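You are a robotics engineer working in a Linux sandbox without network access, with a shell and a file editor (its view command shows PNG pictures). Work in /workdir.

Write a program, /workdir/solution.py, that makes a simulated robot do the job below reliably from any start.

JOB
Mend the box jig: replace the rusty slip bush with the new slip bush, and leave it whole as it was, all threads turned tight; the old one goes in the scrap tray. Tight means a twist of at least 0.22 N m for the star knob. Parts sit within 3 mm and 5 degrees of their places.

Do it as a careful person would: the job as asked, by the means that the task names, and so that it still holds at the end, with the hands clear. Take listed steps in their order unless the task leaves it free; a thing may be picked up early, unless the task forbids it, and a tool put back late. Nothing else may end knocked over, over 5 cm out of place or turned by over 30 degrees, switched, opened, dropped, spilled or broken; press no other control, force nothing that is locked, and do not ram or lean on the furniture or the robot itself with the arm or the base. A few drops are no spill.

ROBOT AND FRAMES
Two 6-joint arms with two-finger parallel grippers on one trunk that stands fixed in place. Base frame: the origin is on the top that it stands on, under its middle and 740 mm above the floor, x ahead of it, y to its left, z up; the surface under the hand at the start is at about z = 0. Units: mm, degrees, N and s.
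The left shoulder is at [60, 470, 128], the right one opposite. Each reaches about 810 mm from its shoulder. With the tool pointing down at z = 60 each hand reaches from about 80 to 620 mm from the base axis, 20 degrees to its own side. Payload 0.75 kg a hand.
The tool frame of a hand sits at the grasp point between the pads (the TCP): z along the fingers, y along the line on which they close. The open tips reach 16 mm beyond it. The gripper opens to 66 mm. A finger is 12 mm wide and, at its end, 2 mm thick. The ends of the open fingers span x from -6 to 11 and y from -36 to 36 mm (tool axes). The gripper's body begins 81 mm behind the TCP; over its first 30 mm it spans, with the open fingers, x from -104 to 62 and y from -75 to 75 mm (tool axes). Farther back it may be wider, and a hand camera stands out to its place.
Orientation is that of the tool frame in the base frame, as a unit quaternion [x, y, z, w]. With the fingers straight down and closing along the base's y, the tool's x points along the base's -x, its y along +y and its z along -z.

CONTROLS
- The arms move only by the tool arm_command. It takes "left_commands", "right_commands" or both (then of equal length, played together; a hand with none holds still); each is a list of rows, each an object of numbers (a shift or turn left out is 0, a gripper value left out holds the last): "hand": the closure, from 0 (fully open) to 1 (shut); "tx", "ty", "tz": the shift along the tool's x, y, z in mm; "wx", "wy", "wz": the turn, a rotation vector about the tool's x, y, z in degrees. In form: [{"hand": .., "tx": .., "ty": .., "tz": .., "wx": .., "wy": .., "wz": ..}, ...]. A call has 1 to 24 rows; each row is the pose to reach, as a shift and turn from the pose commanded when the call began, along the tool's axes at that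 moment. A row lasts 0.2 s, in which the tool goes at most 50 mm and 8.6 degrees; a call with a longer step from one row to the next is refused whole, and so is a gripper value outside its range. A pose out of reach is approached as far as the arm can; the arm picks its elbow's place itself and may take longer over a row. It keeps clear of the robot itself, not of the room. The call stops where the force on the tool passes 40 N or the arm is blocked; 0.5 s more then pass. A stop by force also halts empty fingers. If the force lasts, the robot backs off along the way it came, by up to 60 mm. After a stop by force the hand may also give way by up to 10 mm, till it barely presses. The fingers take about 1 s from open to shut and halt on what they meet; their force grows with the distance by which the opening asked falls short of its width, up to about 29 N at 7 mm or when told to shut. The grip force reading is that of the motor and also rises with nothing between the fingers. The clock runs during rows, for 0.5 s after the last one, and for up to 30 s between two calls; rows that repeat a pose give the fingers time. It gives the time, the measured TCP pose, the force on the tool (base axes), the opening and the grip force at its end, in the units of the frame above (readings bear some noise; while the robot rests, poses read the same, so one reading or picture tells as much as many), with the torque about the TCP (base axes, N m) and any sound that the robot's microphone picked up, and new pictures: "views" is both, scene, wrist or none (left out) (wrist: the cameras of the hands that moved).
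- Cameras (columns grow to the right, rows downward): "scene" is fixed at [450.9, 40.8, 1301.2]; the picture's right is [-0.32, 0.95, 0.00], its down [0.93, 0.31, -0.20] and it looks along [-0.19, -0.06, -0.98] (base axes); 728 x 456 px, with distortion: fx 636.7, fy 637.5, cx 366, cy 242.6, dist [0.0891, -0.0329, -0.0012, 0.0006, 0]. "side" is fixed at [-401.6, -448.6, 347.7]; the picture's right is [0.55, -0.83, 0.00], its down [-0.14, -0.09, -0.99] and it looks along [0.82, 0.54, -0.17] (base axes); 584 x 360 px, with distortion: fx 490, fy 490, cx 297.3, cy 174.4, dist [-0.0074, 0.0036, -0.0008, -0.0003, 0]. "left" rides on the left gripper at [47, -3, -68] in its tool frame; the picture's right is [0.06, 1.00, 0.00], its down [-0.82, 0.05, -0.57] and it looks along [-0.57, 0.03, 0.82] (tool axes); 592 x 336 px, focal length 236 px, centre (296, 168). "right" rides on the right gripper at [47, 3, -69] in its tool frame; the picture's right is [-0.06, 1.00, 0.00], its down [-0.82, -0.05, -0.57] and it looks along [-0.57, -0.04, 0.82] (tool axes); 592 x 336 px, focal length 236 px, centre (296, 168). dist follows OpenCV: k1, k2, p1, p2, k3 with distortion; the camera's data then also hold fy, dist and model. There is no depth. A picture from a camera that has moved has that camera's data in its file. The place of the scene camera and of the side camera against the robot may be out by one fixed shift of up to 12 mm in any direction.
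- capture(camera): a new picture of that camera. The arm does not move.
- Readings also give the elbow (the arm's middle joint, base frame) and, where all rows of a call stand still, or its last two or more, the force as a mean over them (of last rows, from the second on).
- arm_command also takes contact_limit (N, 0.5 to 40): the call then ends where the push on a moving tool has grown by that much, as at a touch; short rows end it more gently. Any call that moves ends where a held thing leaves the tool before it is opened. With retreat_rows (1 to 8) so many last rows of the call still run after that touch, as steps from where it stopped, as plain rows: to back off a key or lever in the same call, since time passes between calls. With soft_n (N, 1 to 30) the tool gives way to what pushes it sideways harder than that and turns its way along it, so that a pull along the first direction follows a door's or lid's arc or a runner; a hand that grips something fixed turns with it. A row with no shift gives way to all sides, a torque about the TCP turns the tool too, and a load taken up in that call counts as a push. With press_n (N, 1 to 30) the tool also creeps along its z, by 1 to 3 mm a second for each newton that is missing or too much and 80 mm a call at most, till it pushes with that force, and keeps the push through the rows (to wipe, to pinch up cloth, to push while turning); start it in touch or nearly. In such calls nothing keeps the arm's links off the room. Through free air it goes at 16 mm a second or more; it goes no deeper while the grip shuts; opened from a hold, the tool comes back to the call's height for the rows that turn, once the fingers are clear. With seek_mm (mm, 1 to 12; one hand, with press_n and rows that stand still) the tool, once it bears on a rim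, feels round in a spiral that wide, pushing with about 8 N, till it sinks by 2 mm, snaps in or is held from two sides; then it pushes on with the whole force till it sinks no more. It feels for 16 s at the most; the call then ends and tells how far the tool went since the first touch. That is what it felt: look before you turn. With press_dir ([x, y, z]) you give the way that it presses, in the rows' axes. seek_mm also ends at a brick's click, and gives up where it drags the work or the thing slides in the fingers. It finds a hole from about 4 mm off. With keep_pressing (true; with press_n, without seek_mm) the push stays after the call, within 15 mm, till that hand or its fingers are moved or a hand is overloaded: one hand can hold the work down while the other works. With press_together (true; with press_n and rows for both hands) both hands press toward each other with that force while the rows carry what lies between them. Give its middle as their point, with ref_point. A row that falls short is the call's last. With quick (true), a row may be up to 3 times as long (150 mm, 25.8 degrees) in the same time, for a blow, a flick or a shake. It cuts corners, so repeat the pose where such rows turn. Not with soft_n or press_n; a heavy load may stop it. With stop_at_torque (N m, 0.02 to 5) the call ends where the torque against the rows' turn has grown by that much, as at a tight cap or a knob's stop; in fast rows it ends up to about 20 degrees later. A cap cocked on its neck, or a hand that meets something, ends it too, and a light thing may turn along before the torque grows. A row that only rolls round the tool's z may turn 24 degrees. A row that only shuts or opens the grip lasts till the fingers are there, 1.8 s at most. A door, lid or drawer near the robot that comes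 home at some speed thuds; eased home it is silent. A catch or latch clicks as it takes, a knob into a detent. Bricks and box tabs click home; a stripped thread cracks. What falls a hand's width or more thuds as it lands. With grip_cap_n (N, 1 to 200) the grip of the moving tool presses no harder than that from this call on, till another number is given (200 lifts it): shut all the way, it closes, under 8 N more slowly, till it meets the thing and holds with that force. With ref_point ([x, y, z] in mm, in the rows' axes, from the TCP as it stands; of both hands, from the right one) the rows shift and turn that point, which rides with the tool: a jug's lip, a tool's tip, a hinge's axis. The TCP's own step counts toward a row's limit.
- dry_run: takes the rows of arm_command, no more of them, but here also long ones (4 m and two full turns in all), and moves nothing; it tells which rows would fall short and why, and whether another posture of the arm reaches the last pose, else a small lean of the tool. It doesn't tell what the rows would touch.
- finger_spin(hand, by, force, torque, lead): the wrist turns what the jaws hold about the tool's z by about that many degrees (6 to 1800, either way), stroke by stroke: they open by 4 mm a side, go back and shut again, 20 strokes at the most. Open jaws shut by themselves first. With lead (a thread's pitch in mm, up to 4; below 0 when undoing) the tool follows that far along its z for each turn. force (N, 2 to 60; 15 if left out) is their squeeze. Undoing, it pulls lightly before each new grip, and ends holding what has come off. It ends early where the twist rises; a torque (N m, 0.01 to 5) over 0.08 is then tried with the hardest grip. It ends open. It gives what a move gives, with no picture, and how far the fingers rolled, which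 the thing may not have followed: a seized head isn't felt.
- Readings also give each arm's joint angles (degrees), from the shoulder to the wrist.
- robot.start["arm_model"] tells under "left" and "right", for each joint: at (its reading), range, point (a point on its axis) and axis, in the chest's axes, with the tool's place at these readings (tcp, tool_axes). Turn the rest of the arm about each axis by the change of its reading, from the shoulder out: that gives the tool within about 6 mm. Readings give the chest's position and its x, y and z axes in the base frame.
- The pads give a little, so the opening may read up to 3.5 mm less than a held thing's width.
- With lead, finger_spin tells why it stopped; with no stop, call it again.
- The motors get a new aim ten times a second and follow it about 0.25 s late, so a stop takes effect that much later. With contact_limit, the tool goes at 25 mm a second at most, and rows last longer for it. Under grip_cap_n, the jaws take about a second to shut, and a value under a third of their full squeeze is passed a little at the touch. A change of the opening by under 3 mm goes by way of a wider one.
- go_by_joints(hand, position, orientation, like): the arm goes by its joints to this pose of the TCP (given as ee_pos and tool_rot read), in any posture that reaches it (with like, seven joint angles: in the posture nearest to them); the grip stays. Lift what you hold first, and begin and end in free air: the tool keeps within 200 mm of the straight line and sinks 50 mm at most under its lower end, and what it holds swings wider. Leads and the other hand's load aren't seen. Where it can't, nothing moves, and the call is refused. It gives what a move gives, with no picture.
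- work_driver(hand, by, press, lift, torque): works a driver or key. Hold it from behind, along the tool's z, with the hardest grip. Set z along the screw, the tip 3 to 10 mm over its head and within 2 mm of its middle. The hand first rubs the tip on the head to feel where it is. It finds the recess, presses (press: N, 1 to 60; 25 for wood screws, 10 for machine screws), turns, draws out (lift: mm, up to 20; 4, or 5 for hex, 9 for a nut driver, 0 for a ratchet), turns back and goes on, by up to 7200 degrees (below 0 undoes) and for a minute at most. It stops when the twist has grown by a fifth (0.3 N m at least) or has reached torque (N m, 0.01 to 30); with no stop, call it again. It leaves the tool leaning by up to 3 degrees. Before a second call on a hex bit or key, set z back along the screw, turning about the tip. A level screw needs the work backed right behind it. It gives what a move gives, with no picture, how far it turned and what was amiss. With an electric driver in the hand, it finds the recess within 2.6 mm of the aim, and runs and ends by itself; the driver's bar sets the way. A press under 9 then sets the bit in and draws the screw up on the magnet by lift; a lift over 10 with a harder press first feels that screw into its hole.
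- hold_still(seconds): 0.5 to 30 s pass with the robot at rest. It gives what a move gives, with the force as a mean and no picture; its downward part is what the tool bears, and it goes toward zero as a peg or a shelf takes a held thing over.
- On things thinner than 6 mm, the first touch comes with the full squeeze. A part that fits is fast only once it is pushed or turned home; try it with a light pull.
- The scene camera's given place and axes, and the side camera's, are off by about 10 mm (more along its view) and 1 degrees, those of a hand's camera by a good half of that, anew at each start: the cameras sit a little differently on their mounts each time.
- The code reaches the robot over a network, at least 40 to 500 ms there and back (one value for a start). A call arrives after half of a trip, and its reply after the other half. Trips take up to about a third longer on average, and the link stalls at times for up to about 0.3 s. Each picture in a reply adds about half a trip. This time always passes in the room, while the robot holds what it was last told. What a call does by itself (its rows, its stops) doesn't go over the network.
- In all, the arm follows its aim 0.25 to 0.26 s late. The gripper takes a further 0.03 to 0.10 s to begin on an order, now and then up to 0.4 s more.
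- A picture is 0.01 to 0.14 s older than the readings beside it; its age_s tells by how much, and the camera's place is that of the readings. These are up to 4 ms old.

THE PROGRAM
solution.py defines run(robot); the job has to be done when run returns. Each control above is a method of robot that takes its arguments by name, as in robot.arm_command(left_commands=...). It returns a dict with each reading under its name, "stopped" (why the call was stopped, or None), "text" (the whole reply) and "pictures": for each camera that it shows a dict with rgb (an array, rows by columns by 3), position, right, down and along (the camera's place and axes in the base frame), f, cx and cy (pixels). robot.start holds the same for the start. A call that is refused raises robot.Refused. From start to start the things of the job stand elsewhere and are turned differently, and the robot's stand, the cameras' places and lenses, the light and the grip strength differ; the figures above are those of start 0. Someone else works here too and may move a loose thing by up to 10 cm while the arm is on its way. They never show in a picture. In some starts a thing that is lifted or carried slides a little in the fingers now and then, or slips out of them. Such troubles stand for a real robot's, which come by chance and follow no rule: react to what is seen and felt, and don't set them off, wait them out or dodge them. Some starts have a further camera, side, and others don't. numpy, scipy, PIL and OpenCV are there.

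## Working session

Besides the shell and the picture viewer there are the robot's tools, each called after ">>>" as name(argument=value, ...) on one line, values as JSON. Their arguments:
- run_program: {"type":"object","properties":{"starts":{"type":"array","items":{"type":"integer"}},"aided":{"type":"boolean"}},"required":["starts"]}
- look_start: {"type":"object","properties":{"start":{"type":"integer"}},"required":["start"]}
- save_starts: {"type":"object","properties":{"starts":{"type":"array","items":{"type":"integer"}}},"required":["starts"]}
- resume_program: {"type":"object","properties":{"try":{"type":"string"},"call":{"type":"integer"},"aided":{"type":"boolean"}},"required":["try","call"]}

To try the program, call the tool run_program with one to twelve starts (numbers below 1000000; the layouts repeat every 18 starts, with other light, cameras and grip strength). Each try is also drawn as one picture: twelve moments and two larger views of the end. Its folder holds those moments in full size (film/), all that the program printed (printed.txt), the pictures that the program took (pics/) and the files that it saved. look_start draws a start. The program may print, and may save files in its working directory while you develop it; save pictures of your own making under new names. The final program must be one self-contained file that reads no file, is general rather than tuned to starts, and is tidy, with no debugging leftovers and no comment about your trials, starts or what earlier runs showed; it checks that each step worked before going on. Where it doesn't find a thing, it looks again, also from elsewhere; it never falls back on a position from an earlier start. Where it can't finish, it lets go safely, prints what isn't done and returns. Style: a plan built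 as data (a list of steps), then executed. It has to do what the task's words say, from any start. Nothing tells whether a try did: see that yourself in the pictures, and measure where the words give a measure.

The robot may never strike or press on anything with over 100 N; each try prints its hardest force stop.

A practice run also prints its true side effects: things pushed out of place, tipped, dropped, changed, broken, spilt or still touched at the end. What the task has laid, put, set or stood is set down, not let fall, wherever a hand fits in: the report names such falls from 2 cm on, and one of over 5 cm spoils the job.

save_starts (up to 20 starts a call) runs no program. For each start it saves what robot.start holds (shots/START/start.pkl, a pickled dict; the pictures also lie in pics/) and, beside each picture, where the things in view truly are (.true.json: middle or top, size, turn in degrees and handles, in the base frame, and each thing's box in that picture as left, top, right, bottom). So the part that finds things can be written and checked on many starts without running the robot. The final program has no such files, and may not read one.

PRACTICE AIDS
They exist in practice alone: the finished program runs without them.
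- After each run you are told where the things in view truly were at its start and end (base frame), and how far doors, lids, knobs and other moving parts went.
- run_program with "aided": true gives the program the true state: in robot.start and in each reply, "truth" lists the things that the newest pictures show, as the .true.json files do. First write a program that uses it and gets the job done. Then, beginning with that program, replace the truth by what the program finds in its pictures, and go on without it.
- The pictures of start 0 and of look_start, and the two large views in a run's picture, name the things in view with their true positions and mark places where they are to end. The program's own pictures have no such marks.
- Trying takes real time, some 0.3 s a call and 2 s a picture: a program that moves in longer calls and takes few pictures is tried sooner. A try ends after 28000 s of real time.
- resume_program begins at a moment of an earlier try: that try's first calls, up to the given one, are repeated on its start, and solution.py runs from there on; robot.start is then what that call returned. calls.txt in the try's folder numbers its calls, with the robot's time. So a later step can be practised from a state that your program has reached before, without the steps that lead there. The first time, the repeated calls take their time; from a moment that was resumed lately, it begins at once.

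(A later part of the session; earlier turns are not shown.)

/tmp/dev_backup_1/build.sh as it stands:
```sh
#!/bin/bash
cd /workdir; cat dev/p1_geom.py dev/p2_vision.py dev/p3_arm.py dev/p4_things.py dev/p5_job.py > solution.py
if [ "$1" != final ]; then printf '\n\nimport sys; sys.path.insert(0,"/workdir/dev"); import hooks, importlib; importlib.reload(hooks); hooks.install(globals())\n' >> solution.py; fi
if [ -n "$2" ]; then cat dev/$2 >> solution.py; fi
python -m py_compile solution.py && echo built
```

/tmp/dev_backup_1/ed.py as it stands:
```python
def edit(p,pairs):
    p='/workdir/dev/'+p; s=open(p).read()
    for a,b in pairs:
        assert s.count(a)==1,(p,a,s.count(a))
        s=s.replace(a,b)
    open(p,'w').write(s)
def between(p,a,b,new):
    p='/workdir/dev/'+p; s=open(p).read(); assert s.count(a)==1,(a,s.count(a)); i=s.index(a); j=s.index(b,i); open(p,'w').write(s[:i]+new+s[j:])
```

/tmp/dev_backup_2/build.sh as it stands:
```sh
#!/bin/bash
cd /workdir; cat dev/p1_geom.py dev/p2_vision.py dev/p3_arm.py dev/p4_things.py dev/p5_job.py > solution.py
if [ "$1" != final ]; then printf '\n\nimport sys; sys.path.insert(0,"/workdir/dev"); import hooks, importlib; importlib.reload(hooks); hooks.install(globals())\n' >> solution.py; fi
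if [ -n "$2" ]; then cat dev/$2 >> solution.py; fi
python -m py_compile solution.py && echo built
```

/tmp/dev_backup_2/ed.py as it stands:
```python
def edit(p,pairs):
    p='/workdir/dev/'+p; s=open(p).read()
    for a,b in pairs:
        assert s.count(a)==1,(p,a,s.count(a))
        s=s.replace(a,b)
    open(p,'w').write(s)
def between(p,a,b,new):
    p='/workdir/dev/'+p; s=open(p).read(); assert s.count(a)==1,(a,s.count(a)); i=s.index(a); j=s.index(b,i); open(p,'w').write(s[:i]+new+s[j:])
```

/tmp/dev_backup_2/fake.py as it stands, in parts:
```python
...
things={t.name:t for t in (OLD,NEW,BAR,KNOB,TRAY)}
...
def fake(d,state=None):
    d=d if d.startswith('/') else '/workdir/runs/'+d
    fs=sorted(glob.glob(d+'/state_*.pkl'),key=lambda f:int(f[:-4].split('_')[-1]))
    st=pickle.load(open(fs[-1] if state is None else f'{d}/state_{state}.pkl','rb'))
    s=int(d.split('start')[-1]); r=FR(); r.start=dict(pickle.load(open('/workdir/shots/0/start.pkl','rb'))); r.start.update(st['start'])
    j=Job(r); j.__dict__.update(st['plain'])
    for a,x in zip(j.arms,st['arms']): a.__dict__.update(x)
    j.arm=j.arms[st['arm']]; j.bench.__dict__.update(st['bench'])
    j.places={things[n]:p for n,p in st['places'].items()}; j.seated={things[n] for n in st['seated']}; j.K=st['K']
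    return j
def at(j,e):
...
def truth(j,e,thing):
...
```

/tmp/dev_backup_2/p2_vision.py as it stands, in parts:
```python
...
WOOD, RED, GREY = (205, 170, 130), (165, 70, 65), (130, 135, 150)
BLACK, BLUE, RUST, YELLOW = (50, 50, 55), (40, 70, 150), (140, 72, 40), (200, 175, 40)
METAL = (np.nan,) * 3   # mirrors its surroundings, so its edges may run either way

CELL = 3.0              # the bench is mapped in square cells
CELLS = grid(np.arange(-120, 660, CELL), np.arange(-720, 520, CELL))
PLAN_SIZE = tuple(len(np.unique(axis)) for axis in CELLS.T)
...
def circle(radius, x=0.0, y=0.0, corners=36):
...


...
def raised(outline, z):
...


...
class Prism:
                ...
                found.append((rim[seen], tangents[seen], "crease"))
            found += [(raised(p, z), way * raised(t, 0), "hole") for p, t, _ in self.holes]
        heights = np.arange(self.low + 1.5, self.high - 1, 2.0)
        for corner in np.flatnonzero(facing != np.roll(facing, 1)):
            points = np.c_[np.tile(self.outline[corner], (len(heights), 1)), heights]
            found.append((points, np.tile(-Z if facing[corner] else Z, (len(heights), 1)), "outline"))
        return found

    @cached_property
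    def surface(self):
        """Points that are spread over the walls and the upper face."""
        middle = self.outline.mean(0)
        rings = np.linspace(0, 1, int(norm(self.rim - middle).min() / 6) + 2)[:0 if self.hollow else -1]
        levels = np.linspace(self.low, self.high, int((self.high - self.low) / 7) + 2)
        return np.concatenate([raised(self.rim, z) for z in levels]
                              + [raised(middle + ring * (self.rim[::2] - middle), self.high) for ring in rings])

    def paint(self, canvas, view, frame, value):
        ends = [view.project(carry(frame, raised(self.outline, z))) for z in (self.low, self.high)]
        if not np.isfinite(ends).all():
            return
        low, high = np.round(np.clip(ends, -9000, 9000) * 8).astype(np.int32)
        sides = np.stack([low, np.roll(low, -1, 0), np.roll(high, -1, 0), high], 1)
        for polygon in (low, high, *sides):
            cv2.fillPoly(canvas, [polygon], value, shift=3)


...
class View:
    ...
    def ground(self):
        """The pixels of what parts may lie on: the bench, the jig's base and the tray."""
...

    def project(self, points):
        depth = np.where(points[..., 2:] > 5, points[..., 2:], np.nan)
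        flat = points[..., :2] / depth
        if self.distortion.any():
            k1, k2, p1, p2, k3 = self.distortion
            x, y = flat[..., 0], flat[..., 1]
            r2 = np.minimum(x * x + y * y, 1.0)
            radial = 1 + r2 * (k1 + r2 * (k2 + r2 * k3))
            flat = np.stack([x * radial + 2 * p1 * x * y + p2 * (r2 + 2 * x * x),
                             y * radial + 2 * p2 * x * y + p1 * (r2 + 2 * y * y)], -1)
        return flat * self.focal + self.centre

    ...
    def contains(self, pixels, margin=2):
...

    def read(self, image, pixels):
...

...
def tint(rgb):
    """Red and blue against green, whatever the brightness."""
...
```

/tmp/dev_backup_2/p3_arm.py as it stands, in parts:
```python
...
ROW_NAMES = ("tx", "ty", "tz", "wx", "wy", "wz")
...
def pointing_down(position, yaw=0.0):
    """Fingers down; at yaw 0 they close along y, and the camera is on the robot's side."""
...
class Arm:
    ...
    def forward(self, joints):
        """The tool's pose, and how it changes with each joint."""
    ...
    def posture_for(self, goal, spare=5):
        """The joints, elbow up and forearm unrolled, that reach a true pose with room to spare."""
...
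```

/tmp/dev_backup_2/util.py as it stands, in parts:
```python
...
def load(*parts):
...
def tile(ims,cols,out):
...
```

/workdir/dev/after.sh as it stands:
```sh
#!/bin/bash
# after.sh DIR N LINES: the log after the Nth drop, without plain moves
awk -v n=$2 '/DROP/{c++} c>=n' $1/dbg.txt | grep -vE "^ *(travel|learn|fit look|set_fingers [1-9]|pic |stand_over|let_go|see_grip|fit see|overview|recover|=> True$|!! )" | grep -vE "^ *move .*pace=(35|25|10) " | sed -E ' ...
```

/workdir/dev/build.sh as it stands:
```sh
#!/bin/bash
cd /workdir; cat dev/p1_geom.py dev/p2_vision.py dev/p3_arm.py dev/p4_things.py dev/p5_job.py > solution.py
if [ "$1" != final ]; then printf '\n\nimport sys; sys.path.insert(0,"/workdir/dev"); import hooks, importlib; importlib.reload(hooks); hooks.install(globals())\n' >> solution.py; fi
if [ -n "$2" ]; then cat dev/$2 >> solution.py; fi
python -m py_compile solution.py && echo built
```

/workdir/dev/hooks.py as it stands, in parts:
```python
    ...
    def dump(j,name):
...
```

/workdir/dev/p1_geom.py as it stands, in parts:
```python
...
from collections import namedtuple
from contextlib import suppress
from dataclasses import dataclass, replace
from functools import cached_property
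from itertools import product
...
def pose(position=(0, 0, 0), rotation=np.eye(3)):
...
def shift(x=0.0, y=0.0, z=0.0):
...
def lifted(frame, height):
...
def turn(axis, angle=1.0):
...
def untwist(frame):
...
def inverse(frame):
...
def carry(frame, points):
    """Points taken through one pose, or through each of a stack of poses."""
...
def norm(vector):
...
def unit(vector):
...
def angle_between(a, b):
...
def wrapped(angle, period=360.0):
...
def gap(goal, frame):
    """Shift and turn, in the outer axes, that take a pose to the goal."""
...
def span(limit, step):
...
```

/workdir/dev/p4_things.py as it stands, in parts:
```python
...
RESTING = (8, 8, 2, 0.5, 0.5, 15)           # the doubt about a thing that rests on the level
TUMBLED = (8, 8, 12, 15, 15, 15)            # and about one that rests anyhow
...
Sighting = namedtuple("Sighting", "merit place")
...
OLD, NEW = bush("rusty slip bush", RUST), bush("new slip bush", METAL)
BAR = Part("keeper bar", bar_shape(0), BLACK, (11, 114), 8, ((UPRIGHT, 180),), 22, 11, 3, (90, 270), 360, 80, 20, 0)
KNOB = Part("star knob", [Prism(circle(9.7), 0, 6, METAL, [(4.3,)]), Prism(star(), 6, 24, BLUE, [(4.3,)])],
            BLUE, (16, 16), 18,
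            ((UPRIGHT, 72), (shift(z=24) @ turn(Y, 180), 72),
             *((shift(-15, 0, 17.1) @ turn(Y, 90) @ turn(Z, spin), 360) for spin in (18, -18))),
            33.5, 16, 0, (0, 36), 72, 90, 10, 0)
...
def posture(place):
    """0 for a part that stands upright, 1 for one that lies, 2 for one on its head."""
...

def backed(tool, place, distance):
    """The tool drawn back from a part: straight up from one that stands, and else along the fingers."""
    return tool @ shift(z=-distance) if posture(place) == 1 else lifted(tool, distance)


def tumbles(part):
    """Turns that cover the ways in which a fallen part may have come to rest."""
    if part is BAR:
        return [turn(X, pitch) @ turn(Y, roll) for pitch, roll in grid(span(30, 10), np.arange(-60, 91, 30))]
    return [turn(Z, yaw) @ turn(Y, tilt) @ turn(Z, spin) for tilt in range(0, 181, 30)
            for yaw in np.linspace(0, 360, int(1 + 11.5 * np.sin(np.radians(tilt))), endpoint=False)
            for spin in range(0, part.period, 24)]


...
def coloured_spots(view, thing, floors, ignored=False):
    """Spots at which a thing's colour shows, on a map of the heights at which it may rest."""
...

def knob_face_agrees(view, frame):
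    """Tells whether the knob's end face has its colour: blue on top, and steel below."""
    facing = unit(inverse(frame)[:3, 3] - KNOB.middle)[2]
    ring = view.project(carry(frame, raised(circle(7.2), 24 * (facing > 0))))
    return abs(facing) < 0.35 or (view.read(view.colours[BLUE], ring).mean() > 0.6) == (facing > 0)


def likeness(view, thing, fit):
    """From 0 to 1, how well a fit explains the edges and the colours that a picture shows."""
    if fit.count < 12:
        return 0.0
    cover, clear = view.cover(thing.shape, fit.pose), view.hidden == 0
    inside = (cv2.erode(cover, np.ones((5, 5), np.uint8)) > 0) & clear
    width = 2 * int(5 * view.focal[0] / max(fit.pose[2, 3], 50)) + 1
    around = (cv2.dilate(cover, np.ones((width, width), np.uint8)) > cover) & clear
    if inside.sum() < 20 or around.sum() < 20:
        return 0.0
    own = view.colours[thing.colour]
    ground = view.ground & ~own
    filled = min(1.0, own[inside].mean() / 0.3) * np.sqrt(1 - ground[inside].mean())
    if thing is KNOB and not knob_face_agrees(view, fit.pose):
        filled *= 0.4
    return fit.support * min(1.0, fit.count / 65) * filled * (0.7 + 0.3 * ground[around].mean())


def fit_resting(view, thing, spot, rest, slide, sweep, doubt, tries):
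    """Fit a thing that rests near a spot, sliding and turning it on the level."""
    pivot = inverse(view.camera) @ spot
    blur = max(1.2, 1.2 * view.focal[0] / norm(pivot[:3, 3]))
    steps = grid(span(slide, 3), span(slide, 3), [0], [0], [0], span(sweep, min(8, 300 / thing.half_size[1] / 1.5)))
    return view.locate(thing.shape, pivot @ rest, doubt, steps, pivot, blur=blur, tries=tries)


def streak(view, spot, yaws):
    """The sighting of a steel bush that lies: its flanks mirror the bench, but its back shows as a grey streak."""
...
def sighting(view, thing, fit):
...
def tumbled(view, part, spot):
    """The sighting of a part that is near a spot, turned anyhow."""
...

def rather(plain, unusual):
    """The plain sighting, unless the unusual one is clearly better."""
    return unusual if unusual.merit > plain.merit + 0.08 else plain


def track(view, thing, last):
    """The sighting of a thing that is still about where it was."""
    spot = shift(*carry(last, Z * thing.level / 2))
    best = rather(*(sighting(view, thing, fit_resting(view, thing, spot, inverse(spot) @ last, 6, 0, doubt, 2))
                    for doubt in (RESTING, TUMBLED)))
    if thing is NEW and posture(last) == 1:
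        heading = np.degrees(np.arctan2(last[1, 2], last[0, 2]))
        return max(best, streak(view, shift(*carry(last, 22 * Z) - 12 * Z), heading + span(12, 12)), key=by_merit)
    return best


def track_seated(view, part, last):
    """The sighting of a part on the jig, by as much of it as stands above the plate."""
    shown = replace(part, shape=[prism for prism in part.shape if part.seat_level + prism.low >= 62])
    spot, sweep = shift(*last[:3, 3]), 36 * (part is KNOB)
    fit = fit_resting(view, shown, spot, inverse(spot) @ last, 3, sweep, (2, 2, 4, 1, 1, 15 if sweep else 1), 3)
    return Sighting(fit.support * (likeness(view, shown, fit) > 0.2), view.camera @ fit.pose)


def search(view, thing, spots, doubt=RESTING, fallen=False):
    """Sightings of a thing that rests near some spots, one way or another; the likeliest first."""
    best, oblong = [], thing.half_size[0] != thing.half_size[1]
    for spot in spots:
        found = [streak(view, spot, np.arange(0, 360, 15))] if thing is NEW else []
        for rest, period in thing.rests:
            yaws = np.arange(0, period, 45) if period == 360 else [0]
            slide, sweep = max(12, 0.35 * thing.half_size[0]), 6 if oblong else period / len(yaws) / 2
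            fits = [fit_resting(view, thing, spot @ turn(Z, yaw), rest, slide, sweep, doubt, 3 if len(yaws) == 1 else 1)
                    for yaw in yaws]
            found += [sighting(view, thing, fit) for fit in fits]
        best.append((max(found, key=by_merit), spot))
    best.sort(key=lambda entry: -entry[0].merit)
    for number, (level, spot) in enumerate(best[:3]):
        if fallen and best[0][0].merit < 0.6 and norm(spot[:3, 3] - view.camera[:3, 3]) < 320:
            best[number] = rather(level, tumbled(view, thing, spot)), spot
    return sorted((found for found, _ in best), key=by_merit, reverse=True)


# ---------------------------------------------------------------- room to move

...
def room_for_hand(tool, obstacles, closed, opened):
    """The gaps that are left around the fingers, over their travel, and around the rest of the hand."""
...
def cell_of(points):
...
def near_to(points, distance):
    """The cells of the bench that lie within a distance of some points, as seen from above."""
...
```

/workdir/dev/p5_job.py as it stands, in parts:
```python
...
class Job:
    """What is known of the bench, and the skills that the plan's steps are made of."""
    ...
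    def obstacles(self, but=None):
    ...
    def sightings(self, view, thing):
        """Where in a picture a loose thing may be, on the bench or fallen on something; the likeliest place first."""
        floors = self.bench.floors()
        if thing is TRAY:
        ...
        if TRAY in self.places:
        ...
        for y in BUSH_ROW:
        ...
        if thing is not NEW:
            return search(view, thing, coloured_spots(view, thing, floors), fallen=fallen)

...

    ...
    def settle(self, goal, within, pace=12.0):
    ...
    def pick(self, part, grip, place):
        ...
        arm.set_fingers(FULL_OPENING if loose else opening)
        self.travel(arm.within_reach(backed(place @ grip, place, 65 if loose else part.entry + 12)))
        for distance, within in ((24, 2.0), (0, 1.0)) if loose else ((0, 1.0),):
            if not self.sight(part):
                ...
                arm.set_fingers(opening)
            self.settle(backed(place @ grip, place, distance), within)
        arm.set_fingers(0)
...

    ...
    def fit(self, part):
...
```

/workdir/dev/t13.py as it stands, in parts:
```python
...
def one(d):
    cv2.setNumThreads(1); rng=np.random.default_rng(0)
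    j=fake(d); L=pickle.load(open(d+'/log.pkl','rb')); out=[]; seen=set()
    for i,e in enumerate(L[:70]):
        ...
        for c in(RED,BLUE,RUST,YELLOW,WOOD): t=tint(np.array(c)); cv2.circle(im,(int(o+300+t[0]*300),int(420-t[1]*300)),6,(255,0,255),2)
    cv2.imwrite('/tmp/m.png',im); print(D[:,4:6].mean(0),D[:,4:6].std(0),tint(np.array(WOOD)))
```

```bash
cd /workdir; dev/after.sh runs/018_start38 2 16 170; echo; dev/after.sh runs/018_start42 2 20 170; echo;  dev/after.sh runs/018_start44 3 18 170; echo;  dev/after.sh runs/018_start46 1 18 170
```

```text
DROP (6, 'rusty slip bush') at [-22.4 -34.4 94.7 75.1 3.5]
SLIDE? rusty slip bush [0.82 0.23 15.85] -> [-6.1 0.11 48.58] tilt 1 -> 0
LANDED ([-23.0, -35.0, 80.0], -92.0, 0) opening 0.0
PRINT Trying to put the rusty bush in the scrap tray: the rusty slip bush has slipped out of the fingers.
STATE 6 after call 142 real 314 cpu 24 clock 277.1
scrap 
find rusty slip bush 
fell_back rusty slip bush 
sight rusty slip bush 
=> False [0. -32. 44. 0. 0.] TRUE ([-23.0, -35.0, 80.0], -92.0, 0)
search rusty slip bush ((0.23,[-23. -34.6 62.2 1.2 0.1]),(0.00,[-12.2 190.1 12. 22.5 90. ]))
sight rusty slip bush benefit=0
track rusty slip bush (0.21,[-22.7 -34.7 62.1 0.5 0.2])
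search rusty slip bush ((0.22,[-22.6 -34.8 61.9 -1. 0.1]))
=> False [-23. -34.6 62.2 1.2 0.1] TRUE ([-23.0, -35.0, 80.0], -92.0, 0)
search rusty slip bush ((0.49,[-26.8 -36.3 62.1 -0.8 0.1]),(0.06,[-69. 312.8 15.9 -95. 90. ]))

DROP (6, 'rusty slip bush') at [-53.6 51.8 94.5 63.4 1. ]
SLIDE? rusty slip bush [2.71 0.37 23.22] -> [2.94 2.22 104.74] tilt 0 -> 0
LANDED ([-55.0, 53.0, 30.0], -78.0, 0) opening 0.0
PRINT Trying to put the rusty bush in the scrap tray: the rusty slip bush has slipped out of the fingers.
STATE 6 after call 145 real 354 cpu 26 clock 317.7
scrap 
find rusty slip bush 
fell_back rusty slip bush 
search rusty slip bush ((0.42,[-58. 37.9 6.1 60.7 24.3]),(0.32,[-54.5 52.5 10.2 0.7 0.2]))
sight rusty slip bush benefit=0
track rusty slip bush (0.16,[-58.4 38. 7. 58.4 24.4])
search rusty slip bush ((0.26,[-54. 53.4 10.4 5. 0.1]),(0.20,v[-51.7 54. 35.5 -3.1 0.2]))
=> False [-58. 37.9 6.1 60.7 24.3] TRUE ([-55.0, 53.0, 30.0], -78.0, 0)
search rusty slip bush ((0.39,v[-51.5 52.8 36.1 -1.7 0.1]),(0.36,v[-58.7 51.6 45.8 -4.3 0.1]))
sight rusty slip bush benefit=0
track rusty slip bush (0.20,v[-54.7 48.6 36.4 -1.5 0.2])
search rusty slip bush ((0.32,v[-52.8 53.1 35.6 -4.5 0.1]),(0.27,[-54.1 52.9 10.3 6.6 0. ]))
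=> True v[-52.8 53.1 35.6 -4.5 0.1] TRUE ([-55.0, 53.0, 30.0], -78.0, 0)
fetch rusty slip bush _ 
choose rusty slip bush (v[-28.1 271.8 40. -0.2 0. ],v[-28.1 241.8 40. -0.2 0. ],v[-28. 301.8 40. -0.2 0. ],v[-43.2 236.8 40. -0.2 0. ]..) 48.00 => None

DROP (8, 'keeper bar') at [143.2 -196.6 83.9 58.4 0.5]
SLIDE? keeper bar [1.5 0.16 14.43] -> [-0.11 -0.1 98.59] tilt 0 -> 0
LANDED ([141.0, -194.0, 5.0], -24.0, 0) opening 0.0
PRINT Trying to put the keeper bar back: the keeper bar has slipped out of the fingers.
STATE 8 after call 426 real 1331 cpu 231 clock 878.2
fit keeper bar 
find keeper bar 
fell_back keeper bar 
search keeper bar ((0.81,[142. -194.5 -1.8 65.8 0.4]),(0.48,[178.8 -211. -2. 65.8 0.3]))
sight keeper bar benefit=0
track keeper bar (0.84,[141.7 -194.5 -1.6 65.7 0.6])
=> True [141.7 -194.5 -1.6 65.7 0.6] TRUE ([141.0, -194.0, 5.0], -24.0, 0)
fetch keeper bar _ 0 
choose keeper bar ([0. 0. 80. -0. 0.]) 0 => None
choose keeper bar ([126.6 -249.9 0. 44.7 0. ],[-135.4 144.4 0. 19.7 0. ],[-147.1 201.5 0. -0.3 0. ],[135.8 368. 0. -20.3 0. ]..) 48.00 => None
PRINT Trying to put the keeper bar back: no hand can get at the keeper bar.
STATE 8 after call 432 real 1343 cpu 233 clock 888.5
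fit keeper bar 

DROP (6, 'rusty slip bush') at [-49.3 1.5 109.9 75.1 1.1]
SLIDE? rusty slip bush [1.28 0.39 17.65] -> [59.33 164.96 146.98] tilt 1 -> 90
TEXT heard: thud
SLIDE? rusty slip bush [59.33 164.96 146.98] -> [155.72 267.84 169.07] tilt 90 -> 90
LANDED ([-363.0, -108.0, 12.0], -152.0, 90) opening 0.0
PRINT Trying to put the rusty bush in the scrap tray: the rusty slip bush has slipped out of the fingers.
MOVED rusty slip bush [-363. -108. 12.] -> [-382. -118. 12.] tilt 90 call 114
STATE 6 after call 116 real 272 cpu 21 clock 241.2
scrap 
find rusty slip bush 
fell_back rusty slip bush 
sight rusty slip bush 
=> False [0. -32. 44. 0. 0.] TRUE ([-382.0, -118.0, 12.0], 28.0, 90)
search rusty slip bush ((0.01,v[-61.8 -23.7 46. 2. 0. ]),(0.01,v[-58.1 -103. 46.1 0. 0. ]))
search rusty slip bush ((0.79,[-390. -103.2 12.4 117.3 90.2]))
sight rusty slip bush benefit=0
track rusty slip bush (0.67,[-390.4 -103.8 10.7 117.4 90.1])
=> True [-390.4 -103.8 10.7 117.4 90.1] TRUE ([-382.0, -118.0, 12.0], 28.0, 90)
```

```bash
cd /workdir/dev; python - <<'E'
from ed import *
between('p2_vision.py','    @cached_property\n    def colours(self):','    @cached_property\n    def ground(self):','''    @cached_property
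    def colours(self):
        """For each known colour, the pixels that come nearest to it; the bench tells the picture's cast."""
        tints, light, wood_light = tint(self.smooth), self.smooth[..., 1], 160.0
        for _ in range(3):
            near = (norm(tints - TINTS[WOOD]) < 0.12) & (light > 70)
            if near.mean() > 0.02:
                tints, wood_light = tints - np.median(tints[near], 0) + TINTS[WOOD], np.median(light[near])
        nearest = np.argmin([norm(tints - value) for value in TINTS.values()], 0)
        masks = {colour: nearest == number for number, colour in enumerate(TINTS)}
        masks[BLACK] = masks[METAL] & (light < 0.62 * wood_light) | masks[WOOD] & (light < 0.35 * wood_light)
        masks[METAL] &= ~masks[BLACK]
        masks[WOOD] &= ~masks[BLACK]
        return masks

''')
edit('p2_vision.py',[('''
CELL = 3.0 ''','''TINTS = {WOOD: (0.18, -0.25), METAL: (-0.04, 0.04), RED: (0.74, -0.08), BLUE: (-0.1, 0.38), RUST: (0.58, -0.48),
         YELLOW: (0.12, -1.34)}

CELL = 3.0 ''')])
E
cat > t14.py <<'E'
# crops around the true place of a thing: picture, colour classes
from fake import *
th=things[sys.argv[1]]; ims=[]
for a in sys.argv[2:]:
    d,i=a.split(':'); d='/workdir/runs/'+d; j=fake(d); L=pickle.load(open(d+'/log.pkl','rb')); e=L[int(i)]; v=at(j,e); t=truth(j,e,th)
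    p=v.project(carry(inverse(v.camera),carry(j.jig,t[0]))).astype(int); cl=np.zeros_like(e['pic']['rgb'])
    for c,m in v.colours.items(): cl[m]=(230,230,230) if c is METAL else c
    im=np.vstack([cv2.resize(cv2.getRectSubPix(x[...,::-1].copy(),(90,90),tuple(map(float,p))),None,fx=2.6,fy=2.6,interpolation=cv2.INTER_CUBIC) for x in(e['pic']['rgb'],cl)])
    cv2.putText(im,a[-10:],(4,14),0,0.5,(0,255,0),1); ims.append(im)
tile(ims,6,'/tmp/m.png')
E
cd ..; for s in 38:2 42:2 44:1; do awk -v n=${s#*:} '/DROP/{c++} c>=n' runs/018_start${s%:*}/dbg.txt | grep -E "^ *(pic|track|search)" | head -14 | sed -E 's/^ *//; s/ +/ /g; s/rusty slip bush//' | cut -c1-16 | tr '\n' '|'; echo; done; grep -m1 LANDED runs/018_start44/dbg.txt
```

```text
pic 28 #146|pic 29 #149|search  ((0.23,[|pic 30 #152|track  (0.21,[-2|search  ((0.22,[|search  ((0.49,[|pic 31 #157|search  ((0.45,[|pic 32 #160|search  ((0.49,[|pic 33 #163|search  ()|pic 34 #166|
pic 29 #148|search  ((0.42,[|pic 30 #151|track  (0.16,[-5|search  ((0.26,[|search  ((0.39,v|pic 31 #156|track  (0.20,v[-|search  ((0.32,v|pic 32 #161|search  ((0.29,[|pic 33 #164|track  (0.08,[-5|search  ((0.29,v|
pic 23 #116|pic 24 #119|search  ((0.51,[|pic 25 #122|track  (0.29,[-2|search  ((0.27,[|search  ((0.64,[|pic 26 #127|track  (0.01,[ -|search  ((0.21,[|pic 27 #130|search  ((0.57,[|pic 28 #133|search  ((0.45,[|
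      LANDED ([-20.0, 0.0, 74.0], -177.0, 90) opening 0.0
```

```bash
cd /workdir/dev; python t14.py 'rusty slip bush' 018_start38:29 018_start38:30 018_start38:31 018_start42:29 018_start42:30 018_start42:31 018_start44:24 018_start44:25 018_start44:26 018_start43:24 018_start43:25 018_start44:28
```

```text
(no output)
```

View /tmp/m.png

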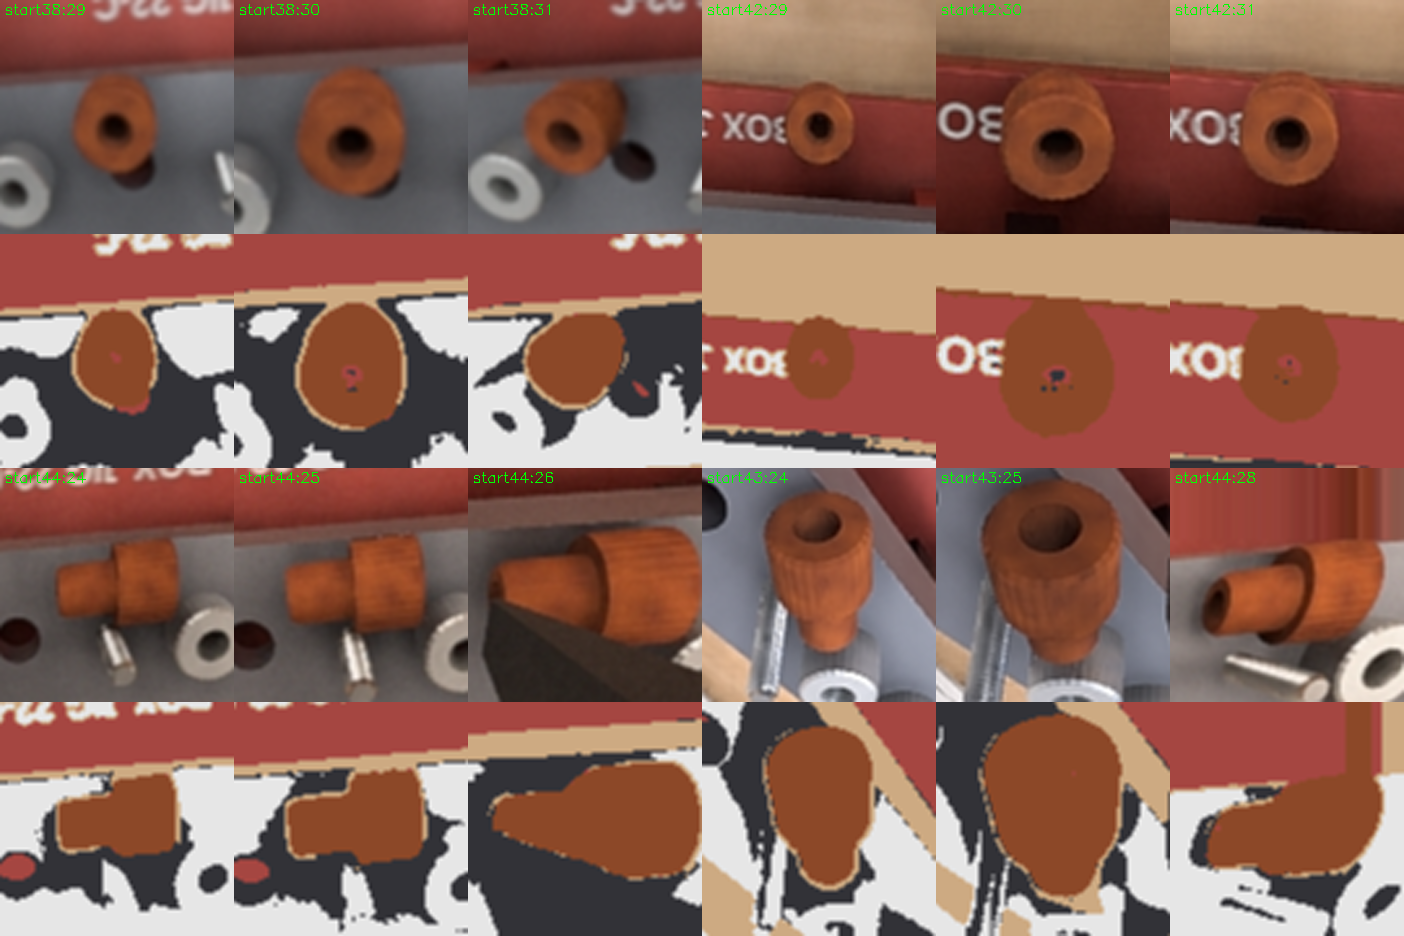

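```bash
cd /workdir/dev; python - <<'E'
from ed import *
edit('p1_geom.py',[('from contextlib import suppress\n','from contextlib import suppress\nfrom copy import copy\n')])
edit('p2_vision.py',[('''    def project(self, points):''','''    def isolated(self, colour):
        """The same view, with all that has another colour painted over like the bench."""
        own = ndimage.binary_fill_holes(ndimage.binary_opening(self.colours[colour], np.ones((3, 3))))
        share = cv2.GaussianBlur(own.astype(np.float32), (0, 0), 0.6)[..., None]
        view = copy(self)
        view.rgb = view.smooth = share * self.smooth + (1 - share) * np.float32(WOOD)
        view.colours, view.ground = {**self.colours, colour: own}, ~own
        return view

    def project(self, points):''')])
between('p4_things.py','def rather(plain, unusual):','def track_seated(view, part, last):','''def track(view, thing, last):
    """The sighting of a thing that is still about where it was."""
    view = view.isolated(RUST) if thing is OLD else view
    spot, askew = shift(*carry(last, Z * thing.level / 2)), abs(wrapped(angle_between(last[:3, 2], Z), 90)) > 6
    best = sighting(view, thing, fit_resting(view, thing, spot, inverse(spot) @ last, 9, 0, TUMBLED if askew else RESTING, 2))
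    if thing is NEW and posture(last) == 1:
        heading = np.degrees(np.arctan2(last[1, 2], last[0, 2]))
        return max(best, streak(view, shift(*carry(last, 22 * Z) - 12 * Z), heading + span(12, 12)), key=by_merit)
    return best


''')
between('p4_things.py','def search(view, thing, spots, doubt=RESTING, fallen=False):','# ---------------------------------------------------------------- room to move','''def search(view, thing, spots, doubt=RESTING, uneven=np.zeros(PLAN_SIZE, bool)):
    """Sightings of a thing near some spots, the likeliest first; on uneven ground it may be turned anyhow."""
    view = view.isolated(RUST) if thing is OLD else view
    best, oblong = [], thing.half_size[0] != thing.half_size[1]
    for spot in spots:
        found = [streak(view, spot, np.arange(0, 360, 15))] if thing is NEW else []
        for rest, period in thing.rests:
            yaws = np.arange(0, period, 45) if period == 360 else [0]
            slide, sweep = max(12, 0.35 * thing.half_size[0]), 6 if oblong else period / len(yaws) / 2
            fits = [fit_resting(view, thing, spot @ turn(Z, yaw), rest, slide, sweep, doubt, 3 if len(yaws) == 1 else 1)
                    for yaw in yaws]
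            found += [sighting(view, thing, fit) for fit in fits]
        best.append((max(found, key=by_merit), spot))
    best.sort(key=lambda entry: -entry[0].merit)
    found = [level for level, _ in best]
    for _, spot in best[:3]:
        if found[0].merit < 0.65 and uneven.flat[cell_of(spot[None, :3, 3])] and norm(gap(spot, view.camera)[:3]) < 320:
            merit, place = tumbled(view, thing, spot)
            found.append(Sighting(merit - 0.1, place))
    return sorted(found, key=by_merit, reverse=True)


''')
between('p4_things.py','def knob_face_agrees(view, frame):','def fit_resting(','''def knob_face_agrees(view, frame):
    """Tells whether the knob's end face may have its colour, which is blue on top and steel below."""
    facing = unit(inverse(frame)[:3, 3] - KNOB.middle)[2]
    ring = view.project(carry(frame, raised(circle(7.2), 24 * (facing > 0))))
    wrong = ~(view.colours[BLUE] | view.colours[BLACK]) if facing > 0 else view.colours[BLUE]
    return abs(facing) < 0.35 or view.read(wrong, ring).mean() < 0.5


def likeness(view, thing, fit):
    """From 0 to 1, how well a fit explains the edges and the colours that a picture shows."""
    if fit.count < 12:
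        return 0.0
    cover, clear = view.cover(thing.shape, fit.pose), view.hidden == 0
    inside = (cv2.erode(cover, np.ones((5, 5), np.uint8)) > 0) & clear
    width = 2 * int(5 * view.focal[0] / max(fit.pose[2, 3], 50)) + 1
    around = (cv2.dilate(cover, np.ones((width, width), np.uint8)) > cover) & clear
    if inside.sum() < 20 or around.sum() < 20:
        return 0.0
    own = view.colours[thing.colour]
    ground = view.ground & ~own
    filled = min(1.0, own[inside].mean() / (0.1 if thing is KNOB else 0.3)) * np.sqrt(1 - ground[inside].mean())
    if thing is KNOB and not knob_face_agrees(view, fit.pose):
        filled *= 0.4
    apart = (1 - own[around].mean()) ** 3 if thing in (OLD, KNOB) else 0.7 + 0.3 * ground[around].mean()
    return fit.support * min(1.0, fit.count / 65) * filled * apart


''')
between('p4_things.py','def backed(tool, place, distance):','def tumbles(part):','')
edit('p5_job.py',[
("backed(place @ grip, place, 65 if loose","lifted(place @ grip, 65 if loose"),
("self.settle(backed(place @ grip, place, distance), within)","self.settle(lifted(place @ grip, height), within)"),
("for distance, within in ((24, 2.0)","for height, within in ((24, 2.0)"),
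("            return search(view, thing, coloured_spots(view, thing, floors), fallen=fallen)",
 "            uneven = near_to(self.obstacles(but=thing), 30) & fallen\n            return search(view, thing, coloured_spots(view, thing, floors), uneven=uneven)"),
])
E
cat > t15.py <<'E'
# offline: search on pictures that show a loose part; summary of right / wrong
from fake import *
from multiprocessing import Pool
def one(a):
    cv2.setNumThreads(1)
    d,name=a; th=things[name]; j=fake(d); out=[]; L=pickle.load(open(d+'/log.pkl','rb')); seen={}
    for i,e in enumerate(L):
        t=truth(j,e,th)
        if t is None or name in e['seated'] or (e['hold'] and e['hold'][0]==name) or e['mount'] is None or i<3: continue
        if abs(t[0][2]-{OLD:62,NEW:62,KNOB:102,BAR:85}[th])<3 and t[1]<3 and norm(t[0][:2]-(0,-32*(th in(OLD,NEW))))<3: continue
        v=at(j,e); c=carry(j.jig,t[0]); px=v.project(carry(inverse(v.camera),c)); dist=norm(c-v.camera[:3,3])
        if not v.contains(px,25) or v.read(cv2.dilate(v.hidden,np.ones((25,25),np.uint8)),px) or dist>300 or c[2]>v.camera[2,3]-0.5*dist: continue
        usual=t[1]<3 and t[0][2]<24
        key=tuple(np.round(t[0]/8))
        if seen.get(key,0)>=(1 if usual else 4): continue
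        seen[key]=seen.get(key,0)+1
        j.lost_at=c*(1,1,0); j.places.pop(th,None); t0=time.process_time(); S=j.sightings(v,th); t1=time.process_time()
        if not S: out.append((False,0,f"{d[-11:]}:{i} true {t[0]} {t[1]} d {dist:.0f} none")); continue
        m=carry(S[0].place,th.middle)-c; tilt=angle_between(S[0].place[:3,2],Z); ok=norm(m[:2])<9 and abs(m[2])<9 and abs((wrapped(tilt-t[1],180) if th is BAR else tilt-t[1]))<15
        far=[s.merit for s in S if norm(carry(s.place,th.middle)-c)>50]
        out.append((ok,S[0].merit,f"{d[-11:]}:{i} true {t[0]} {t[1]} d {dist:.0f} | {S[0].merit:.2f} err {m.round(0)} tilt {tilt:.0f} | {t1-t0:.1f}s",max(far,default=0)))
    return out
if __name__=='__main__':
  for n in sys.argv[2:]:
    with Pool(2) as p: R=sum(p.map(one,[(d,n) for d in sorted(glob.glob('/workdir/runs/'+sys.argv[1]))]),[])
    good=np.array([r[1] for r in R if r[0]]); print(n,len(R),'right',len(good),'merit pct 0/10/50',np.percentile(good,(0,10,50)).round(2),'false elsewhere',np.sort([r[3] for r in R if len(r)>3])[-4:].round(2))
    for r in R:
        if not r[0] or r[1]<0.4: print('  ','low' if r[0] else 'BAD',r[2])
E
time python t15.py '01[78]_*' 'rusty slip bush' 'star knob'
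```

```text
rusty slip bush 54 right 50 merit pct 0/10/50 [0.46 0.59 0.7 ] false elsewhere [0.05 0.07 0.15 0.18]
   BAD 017_start24:33 true [-3. 72. 92.] 90 d 184 | 0.56 err [  2.   4. -11.] tilt 91 | 3.0s
   BAD 017_start24:36 true [-3. 72. 92.] 90 d 192 | 0.63 err [  2.   5. -14.] tilt 90 | 3.7s
   BAD 018_start39:23 true [-62. 170.  12.] 90 d 281 | 0.80 err [  1. -16.   0.] tilt 90 | 1.5s
   BAD 018_start42:29 true [-55.  53.  30.] 0 d 246 | 0.39 err [ 1. -0. 11.] tilt 178 | 2.4s
star knob 73 right 63 merit pct 0/10/50 [0.43 0.51 0.84] false elsewhere [0.03 0.03 0.04 0.04]
   BAD 017_start19:16 true [-123.   57.   12.] 180 d 181 | 0.78 err [ 0. -0. -5.] tilt 0 | 1.5s
   BAD 017_start19:17 true [-123.   57.   12.] 180 d 154 | 0.78 err [-1. -0. -5.] tilt 0 | 1.3s
   BAD 017_start19:18 true [-123.   57.   12.] 180 d 116 | 0.79 err [-0. -1. -5.] tilt 0 | 1.3s
   BAD 017_start19:21 true [-118.  108.   12.] 180 d 136 | 0.80 err [-1. -0. -4.] tilt 0 | 1.2s
   BAD 017_start19:28 true [-223.   93.   12.] 180 d 147 | 0.59 err [-0.  0. -4.] tilt 0 | 1.3s
   BAD 017_start28:12 true [-54. -41.  24.] 0 d 255 | 0.82 err [  2.  -1. -11.] tilt 0 | 2.1s
   BAD 017_start33:13 true [-111.   26.   15.] 32 d 299 | 0.38 err [ 3. -7.  2.] tilt 90 | 1.5s
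   BAD 017_start33:32 true [-111.   27.   15.] 33 d 297 | 0.42 err [ 4. -7.  1.] tilt 90 | 1.9s
   BAD 017_start33:49 true [-111.   27.   15.] 33 d 298 | 0.39 err [ 6. -8.  2.] tilt 90 | 1.6s
   BAD 017_start35:14 true [-50. -27.  24.] 0 d 261 | 0.79 err [  0.   1. -10.] tilt 0 | 2.1s
real	2m15.549s
user	4m15.260s
sys	0m1.990s
```

```bash
cd /workdir; grep -E "^ *(choose|set_down|carry_over)" runs/018_start44/dbg.txt | head -12 | sed -E 's/^ *//; s/ +/ /g; s/\[ /[/g' | cut -c1-60,150-260; echo; dev/after.sh runs/018_start46 1 30 250 | tail -11; echo;  dev/after.sh runs/018_start36 3 75 200 | tail -32 | grep -v "^move\|^sight\|^track"
```

```text
set_down ([-139.7 -116.6 0. -0.3 0. ],[-121.9 -158.7 0. -0.3
carry_over ([-139.7 -116.6 0. -0.3 0. ],[-121.9 -158.7 0. -0
choose keeper bar ([-100. 15.2 0. -0.3 0. ],[120.7 -234.9 0.ol v[0. 3. 99. 90. 0.]
set_down ([-100. 15.2 0. -0.3 0. ],[120.7 -234.9 0. 44.7 0. 
carry_over ([-100. 15.2 0. -0.3 0. ],[120.7 -234.9 0. 44.7 0
choose rusty slip bush ([-32.7 265.9 4. 0.1 0. ],[-32.7 235.l v[0.8 -34.9 84.5 -75. 0. ]
carry_over ([-32.7 265.9 4. 0.1 0. ],[-32.7 235.9 4. 0.1 0. 
choose rusty slip bush (v[-32.7 265.9 40. 0.1 0. ],v[-32.7 2
choose rusty slip bush ([150.1 359.7 12. 157.5 90. ],[109.5 > None
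choose rusty slip bush (v[129.8 368.1 36. -0.3 0. ],v[177.8 one
choose rusty slip bush ([-32.7 243.9 16. 90.1 90. ],[-32.7 2 25.8 left tool v[-21.5 -0.5 83.6 -0.9 15. ]
carry_over ([-32.7 243.9 16. 90.1 90. ],[-32.7 287.9 16. -89

choose rusty slip bush ([-30.2 247.2 16. 89.8 90. ],[-30. 291.2 16. -90.2 90. ],[-45.7 253.7 16. 44.8 90. ],[-45.6 284.8 16. -45.2 90. ]..) 48.00 => 22.3 left tool v[-377.9 -127.8 19.2 -62.4 23.9]
pick rusty slip bush [-325.3 20.5 27. 0.9 66. ] [-390.4 -103.8 10.7 117.4 90.1] 
PRINT Trying to put the rusty bush in the scrap tray: there is no clear way for the left hand.
STATE 6 after call 131 real 388 cpu 50 clock 282.5
scrap 
fetch rusty slip bush _ 
choose rusty slip bush ([-30.2 247.2 16. 89.8 90. ],[-30. 291.2 16. -90.2 90. ],[-45.7 253.7 16. 44.8 90. ],[-45.6 284.8 16. -45.2 90. ]..) 48.00 => 25.3 left tool v[-377.9 -127.8 19.2 -62.4 23.9]
pick rusty slip bush [-325.3 20.5 27. 0.9 66. ] [-390.4 -103.8 10.7 117.4 90.1] 
PRINT Trying to put the rusty bush in the scrap tray: there is no clear way for the left hand.
STATE 6 after call 132 real 513 cpu 78 clock 308.3
scrap 

fetch new slip bush _ 36 
choose new slip bush ([-138.1 -232.4 0. -0.1 0. ],[-114.1 -193.4 0. -0.1 0. ],[-123.2 -277.4 0. -0.1 0. ],[-102.3 -328.5 0. -0.1 0. ]..) 48.00 => 27.4 right tool v[-139.1 -193.5 17.1 142.5 33. ]
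pick new slip bush v[-316.7 118.9 34.4 -0.1 57. ] [-111.8 -214.4 12. 142.5 90. ] 
=> True [-107.5 -217.3 12. 145. 90. ] TRUE ([-124.0, -206.0, 12.0], -127.0, 90)
=> True [-109.1 -216.1 12. 142.5 90. ] TRUE ([-124.0, -206.0, 12.0], -127.0, 90)
set_fingers 0 => #221 r v[-136.1 -196.1 16.4 142.3 32.7] op 22.7 F[-0.1, 1.0, -0.4] Tz -0.01
lift_out new slip bush v[-316. 119.4 33.6 -0.4 57.3] 
=> held [24.04 -0.47 23.04 0.3 56.66 -0.07] at [-110.8 -215.6 40.1 159.5 89.1] TRUE ([-125.0, -205.0, 42.0], -128.0, 90)
set_down ([-138.1 -232.4 0. -0.1 0. ],[-114.1 -193.4 0. -0.1 0. ],[-123.2 -277.4 0. -0.1 0. ],[-102.3 -328.5 0. -0.1 0. ]..) 
carry_over ([-138.1 -232.4 0. -0.1 0. ],[-114.1 -193.4 0. -0.1 0. ],[-123.2 -277.4 0. -0.1 0. ],[-102.3 -328.5 0. -0.1 0. ]..) 35 
=> held [24.17 -0.04 20.8 0.29 53.78 -0.1 ] at [-123.2 -279.5 34.9 105. 2.8] TRUE ([-123.0, -280.0, 52.0], 176.0, 1)
lower [-123.2 -277.4 0. 104.9 0. ] 
TEXT right hand out of reach, approached as far as the arm can: row 2 (row 2: the arm would meet the robot's body; short by 8.0 mm and 1.0 degrees)
TEXT right hand out of reach, approached as far as the arm can: row 9 (row 9: the arm would meet the robot's body; short by 5.0 mm and 0.0 degrees)
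TEXT right hand out of reach, approached as far as the arm can: row 14 (row 14: the arm would meet the robot's body; short by 4.0 mm and 0.0 degrees)
TEXT right hand out of reach, approached as far as the arm can: row 16 (row 16: the arm would meet the robot's body; short by 4.0 mm and 0.0 degrees)
TEXT right hand out of reach, approached as far as the arm can: row 17 (row 17: the arm would meet the robot's body; short by 5.0 mm and 0.0 degrees)
TEXT right hand out of reach, approached as far as the arm can: row 19 (row 19: the arm would meet the robot's body; short by 5.0 mm and 1.0 degrees)
```

```bash
cd /workdir; ls runs/018_start44/pics | grep scene | tail -2; python - <<'E'
import cv2,glob,numpy as np
a=[cv2.imread(sorted(glob.glob(f'/workdir/runs/018_start{s}/pics/*scene.png'))[-1]) for s in (44,46)]
cv2.imwrite('/tmp/m.png',np.hstack([cv2.resize(x,(728,456)) for x in a]))
E
```

```text
471_scene.json
471_scene.png
```

View /tmp/m.png

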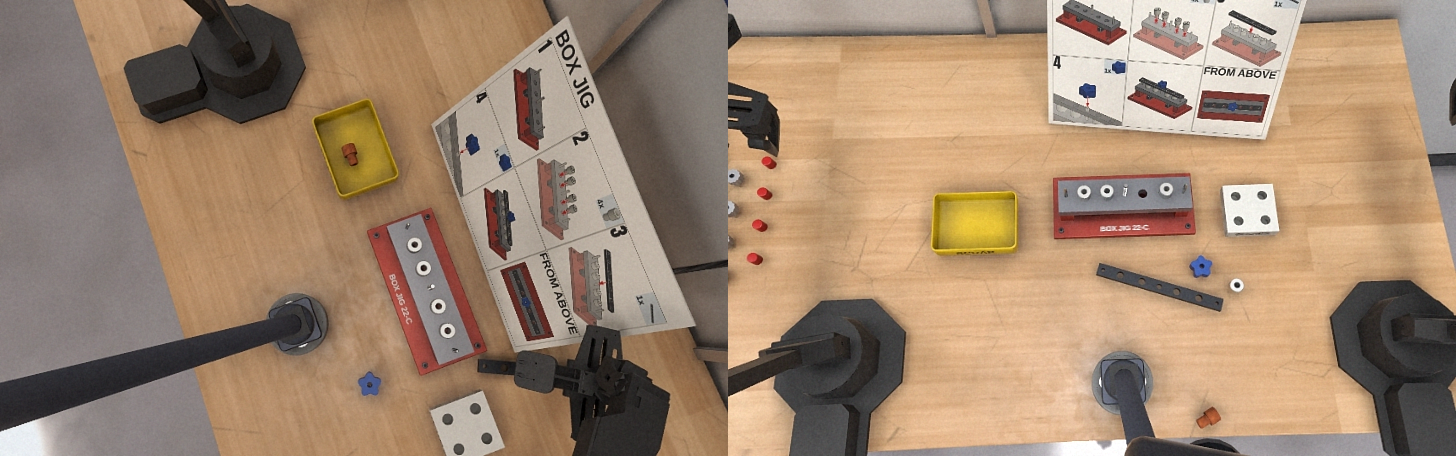

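```bash
cd /workdir/dev; cat > x2.py <<'E'


def experiment(robot):
    import pickle
    job = Job(robot); arm = job.arms[0]; S['limit'] = 9999; rng = np.random.default_rng(0); out = []
    start = arm.reading
    while len(out) < 900:
        a, r, z = rng.uniform(-40, 130), rng.uniform(110, 290), rng.choice([20, 20, 35, 60, 100])
        p = np.r_[arm.shoulder[:2] + r * np.array([np.cos(np.radians(a)), np.sin(np.radians(a))]), z]
        if len(out) % 5 == 0:
            p = np.r_[rng.uniform(-70, 170), rng.uniform(-190, 120), z]
        tool = pointing_down(p, rng.uniform(-180, 180)) @ turn(Y, rng.choice([0, 0, 0, 24, -24, 45, -45, 57, -57]))
        j = arm.posture_for(tool, spare=1)
        room = room_for_hand(tool, job.bench.robot, 0, 40)
        if j is None or min(room) < 0:
            continue
        mid = arm.posture_for(lifted(tool, 150), spare=1)
        if mid is None:
            continue
        path = [arm.forward(arm.joints + s * (mid - arm.joints))[0] for s in (0.33, 0.66, 1)] + [tool]
        rows = [dict(zip(ROW_NAMES, untwist(inverse(start) @ q).tolist())) for q in path]
        try:
            text = robot.dry_run(right_commands=rows)['text']
        except robot.Refused as e:
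            text = 'REFUSED ' + str(e)
        out.append((tool, j, room, text))
    pickle.dump(out, open('dry.pkl', 'wb'))
E
./build.sh dev x2.py
```

```text
built
```

>>> run_program(starts=[0], aided=true)

```text
start 0: the program ran to its end; ended at 217 s after 900 calls; force stops 0; side effects: none; picture: runs/019_start0/film.png
truly, at the start (base frame, mm): slip bush middle [322.0, -48.0, 62.0], turned -90.0 degrees; slip bush middle [322.0, -88.0, 62.0], turned -90.0 degrees; new slip bush middle [251.0, -80.0, 18.0], turned -9.0 degrees; slip bush middle [322.0, -192.0, 62.0], turned -90.0 degrees; keeper bar middle [322.0, -120.0, 85.0], turned -90.0 degrees; star knob middle [322.0, -120.0, 102.0], turned -90.0 degrees; rusty slip bush middle [322.0, -152.0, 62.0], turned -90.0 degrees; scrap tray top [292.0, 150.0, 4.0], turned -90.0 degrees; leaflet middle [515.0, -175.0, 133.0], turned -104.0 degrees; scrap tray middle [292.0, 150.0, 18.0], turned -90.0 degrees
truly, at the end (base frame, mm): slip bush middle [322.0, -48.0, 62.0], turned -90.0 degrees; slip bush middle [322.0, -88.0, 62.0], turned -90.0 degrees; new slip bush middle [251.0, -80.0, 18.0], turned -9.0 degrees; slip bush middle [322.0, -192.0, 62.0], turned -90.0 degrees; keeper bar middle [322.0, -120.0, 85.0], turned -90.0 degrees; star knob middle [322.0, -120.0, 102.0], turned -90.0 degrees; rusty slip bush middle [322.0, -152.0, 62.0], turned -90.0 degrees; scrap tray top [292.0, 150.0, 4.0], turned -90.0 degrees; leaflet middle [515.0, -175.0, 133.0], turned -104.0 degrees; scrap tray middle [292.0, 150.0, 18.0], turned -90.0 degrees
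```

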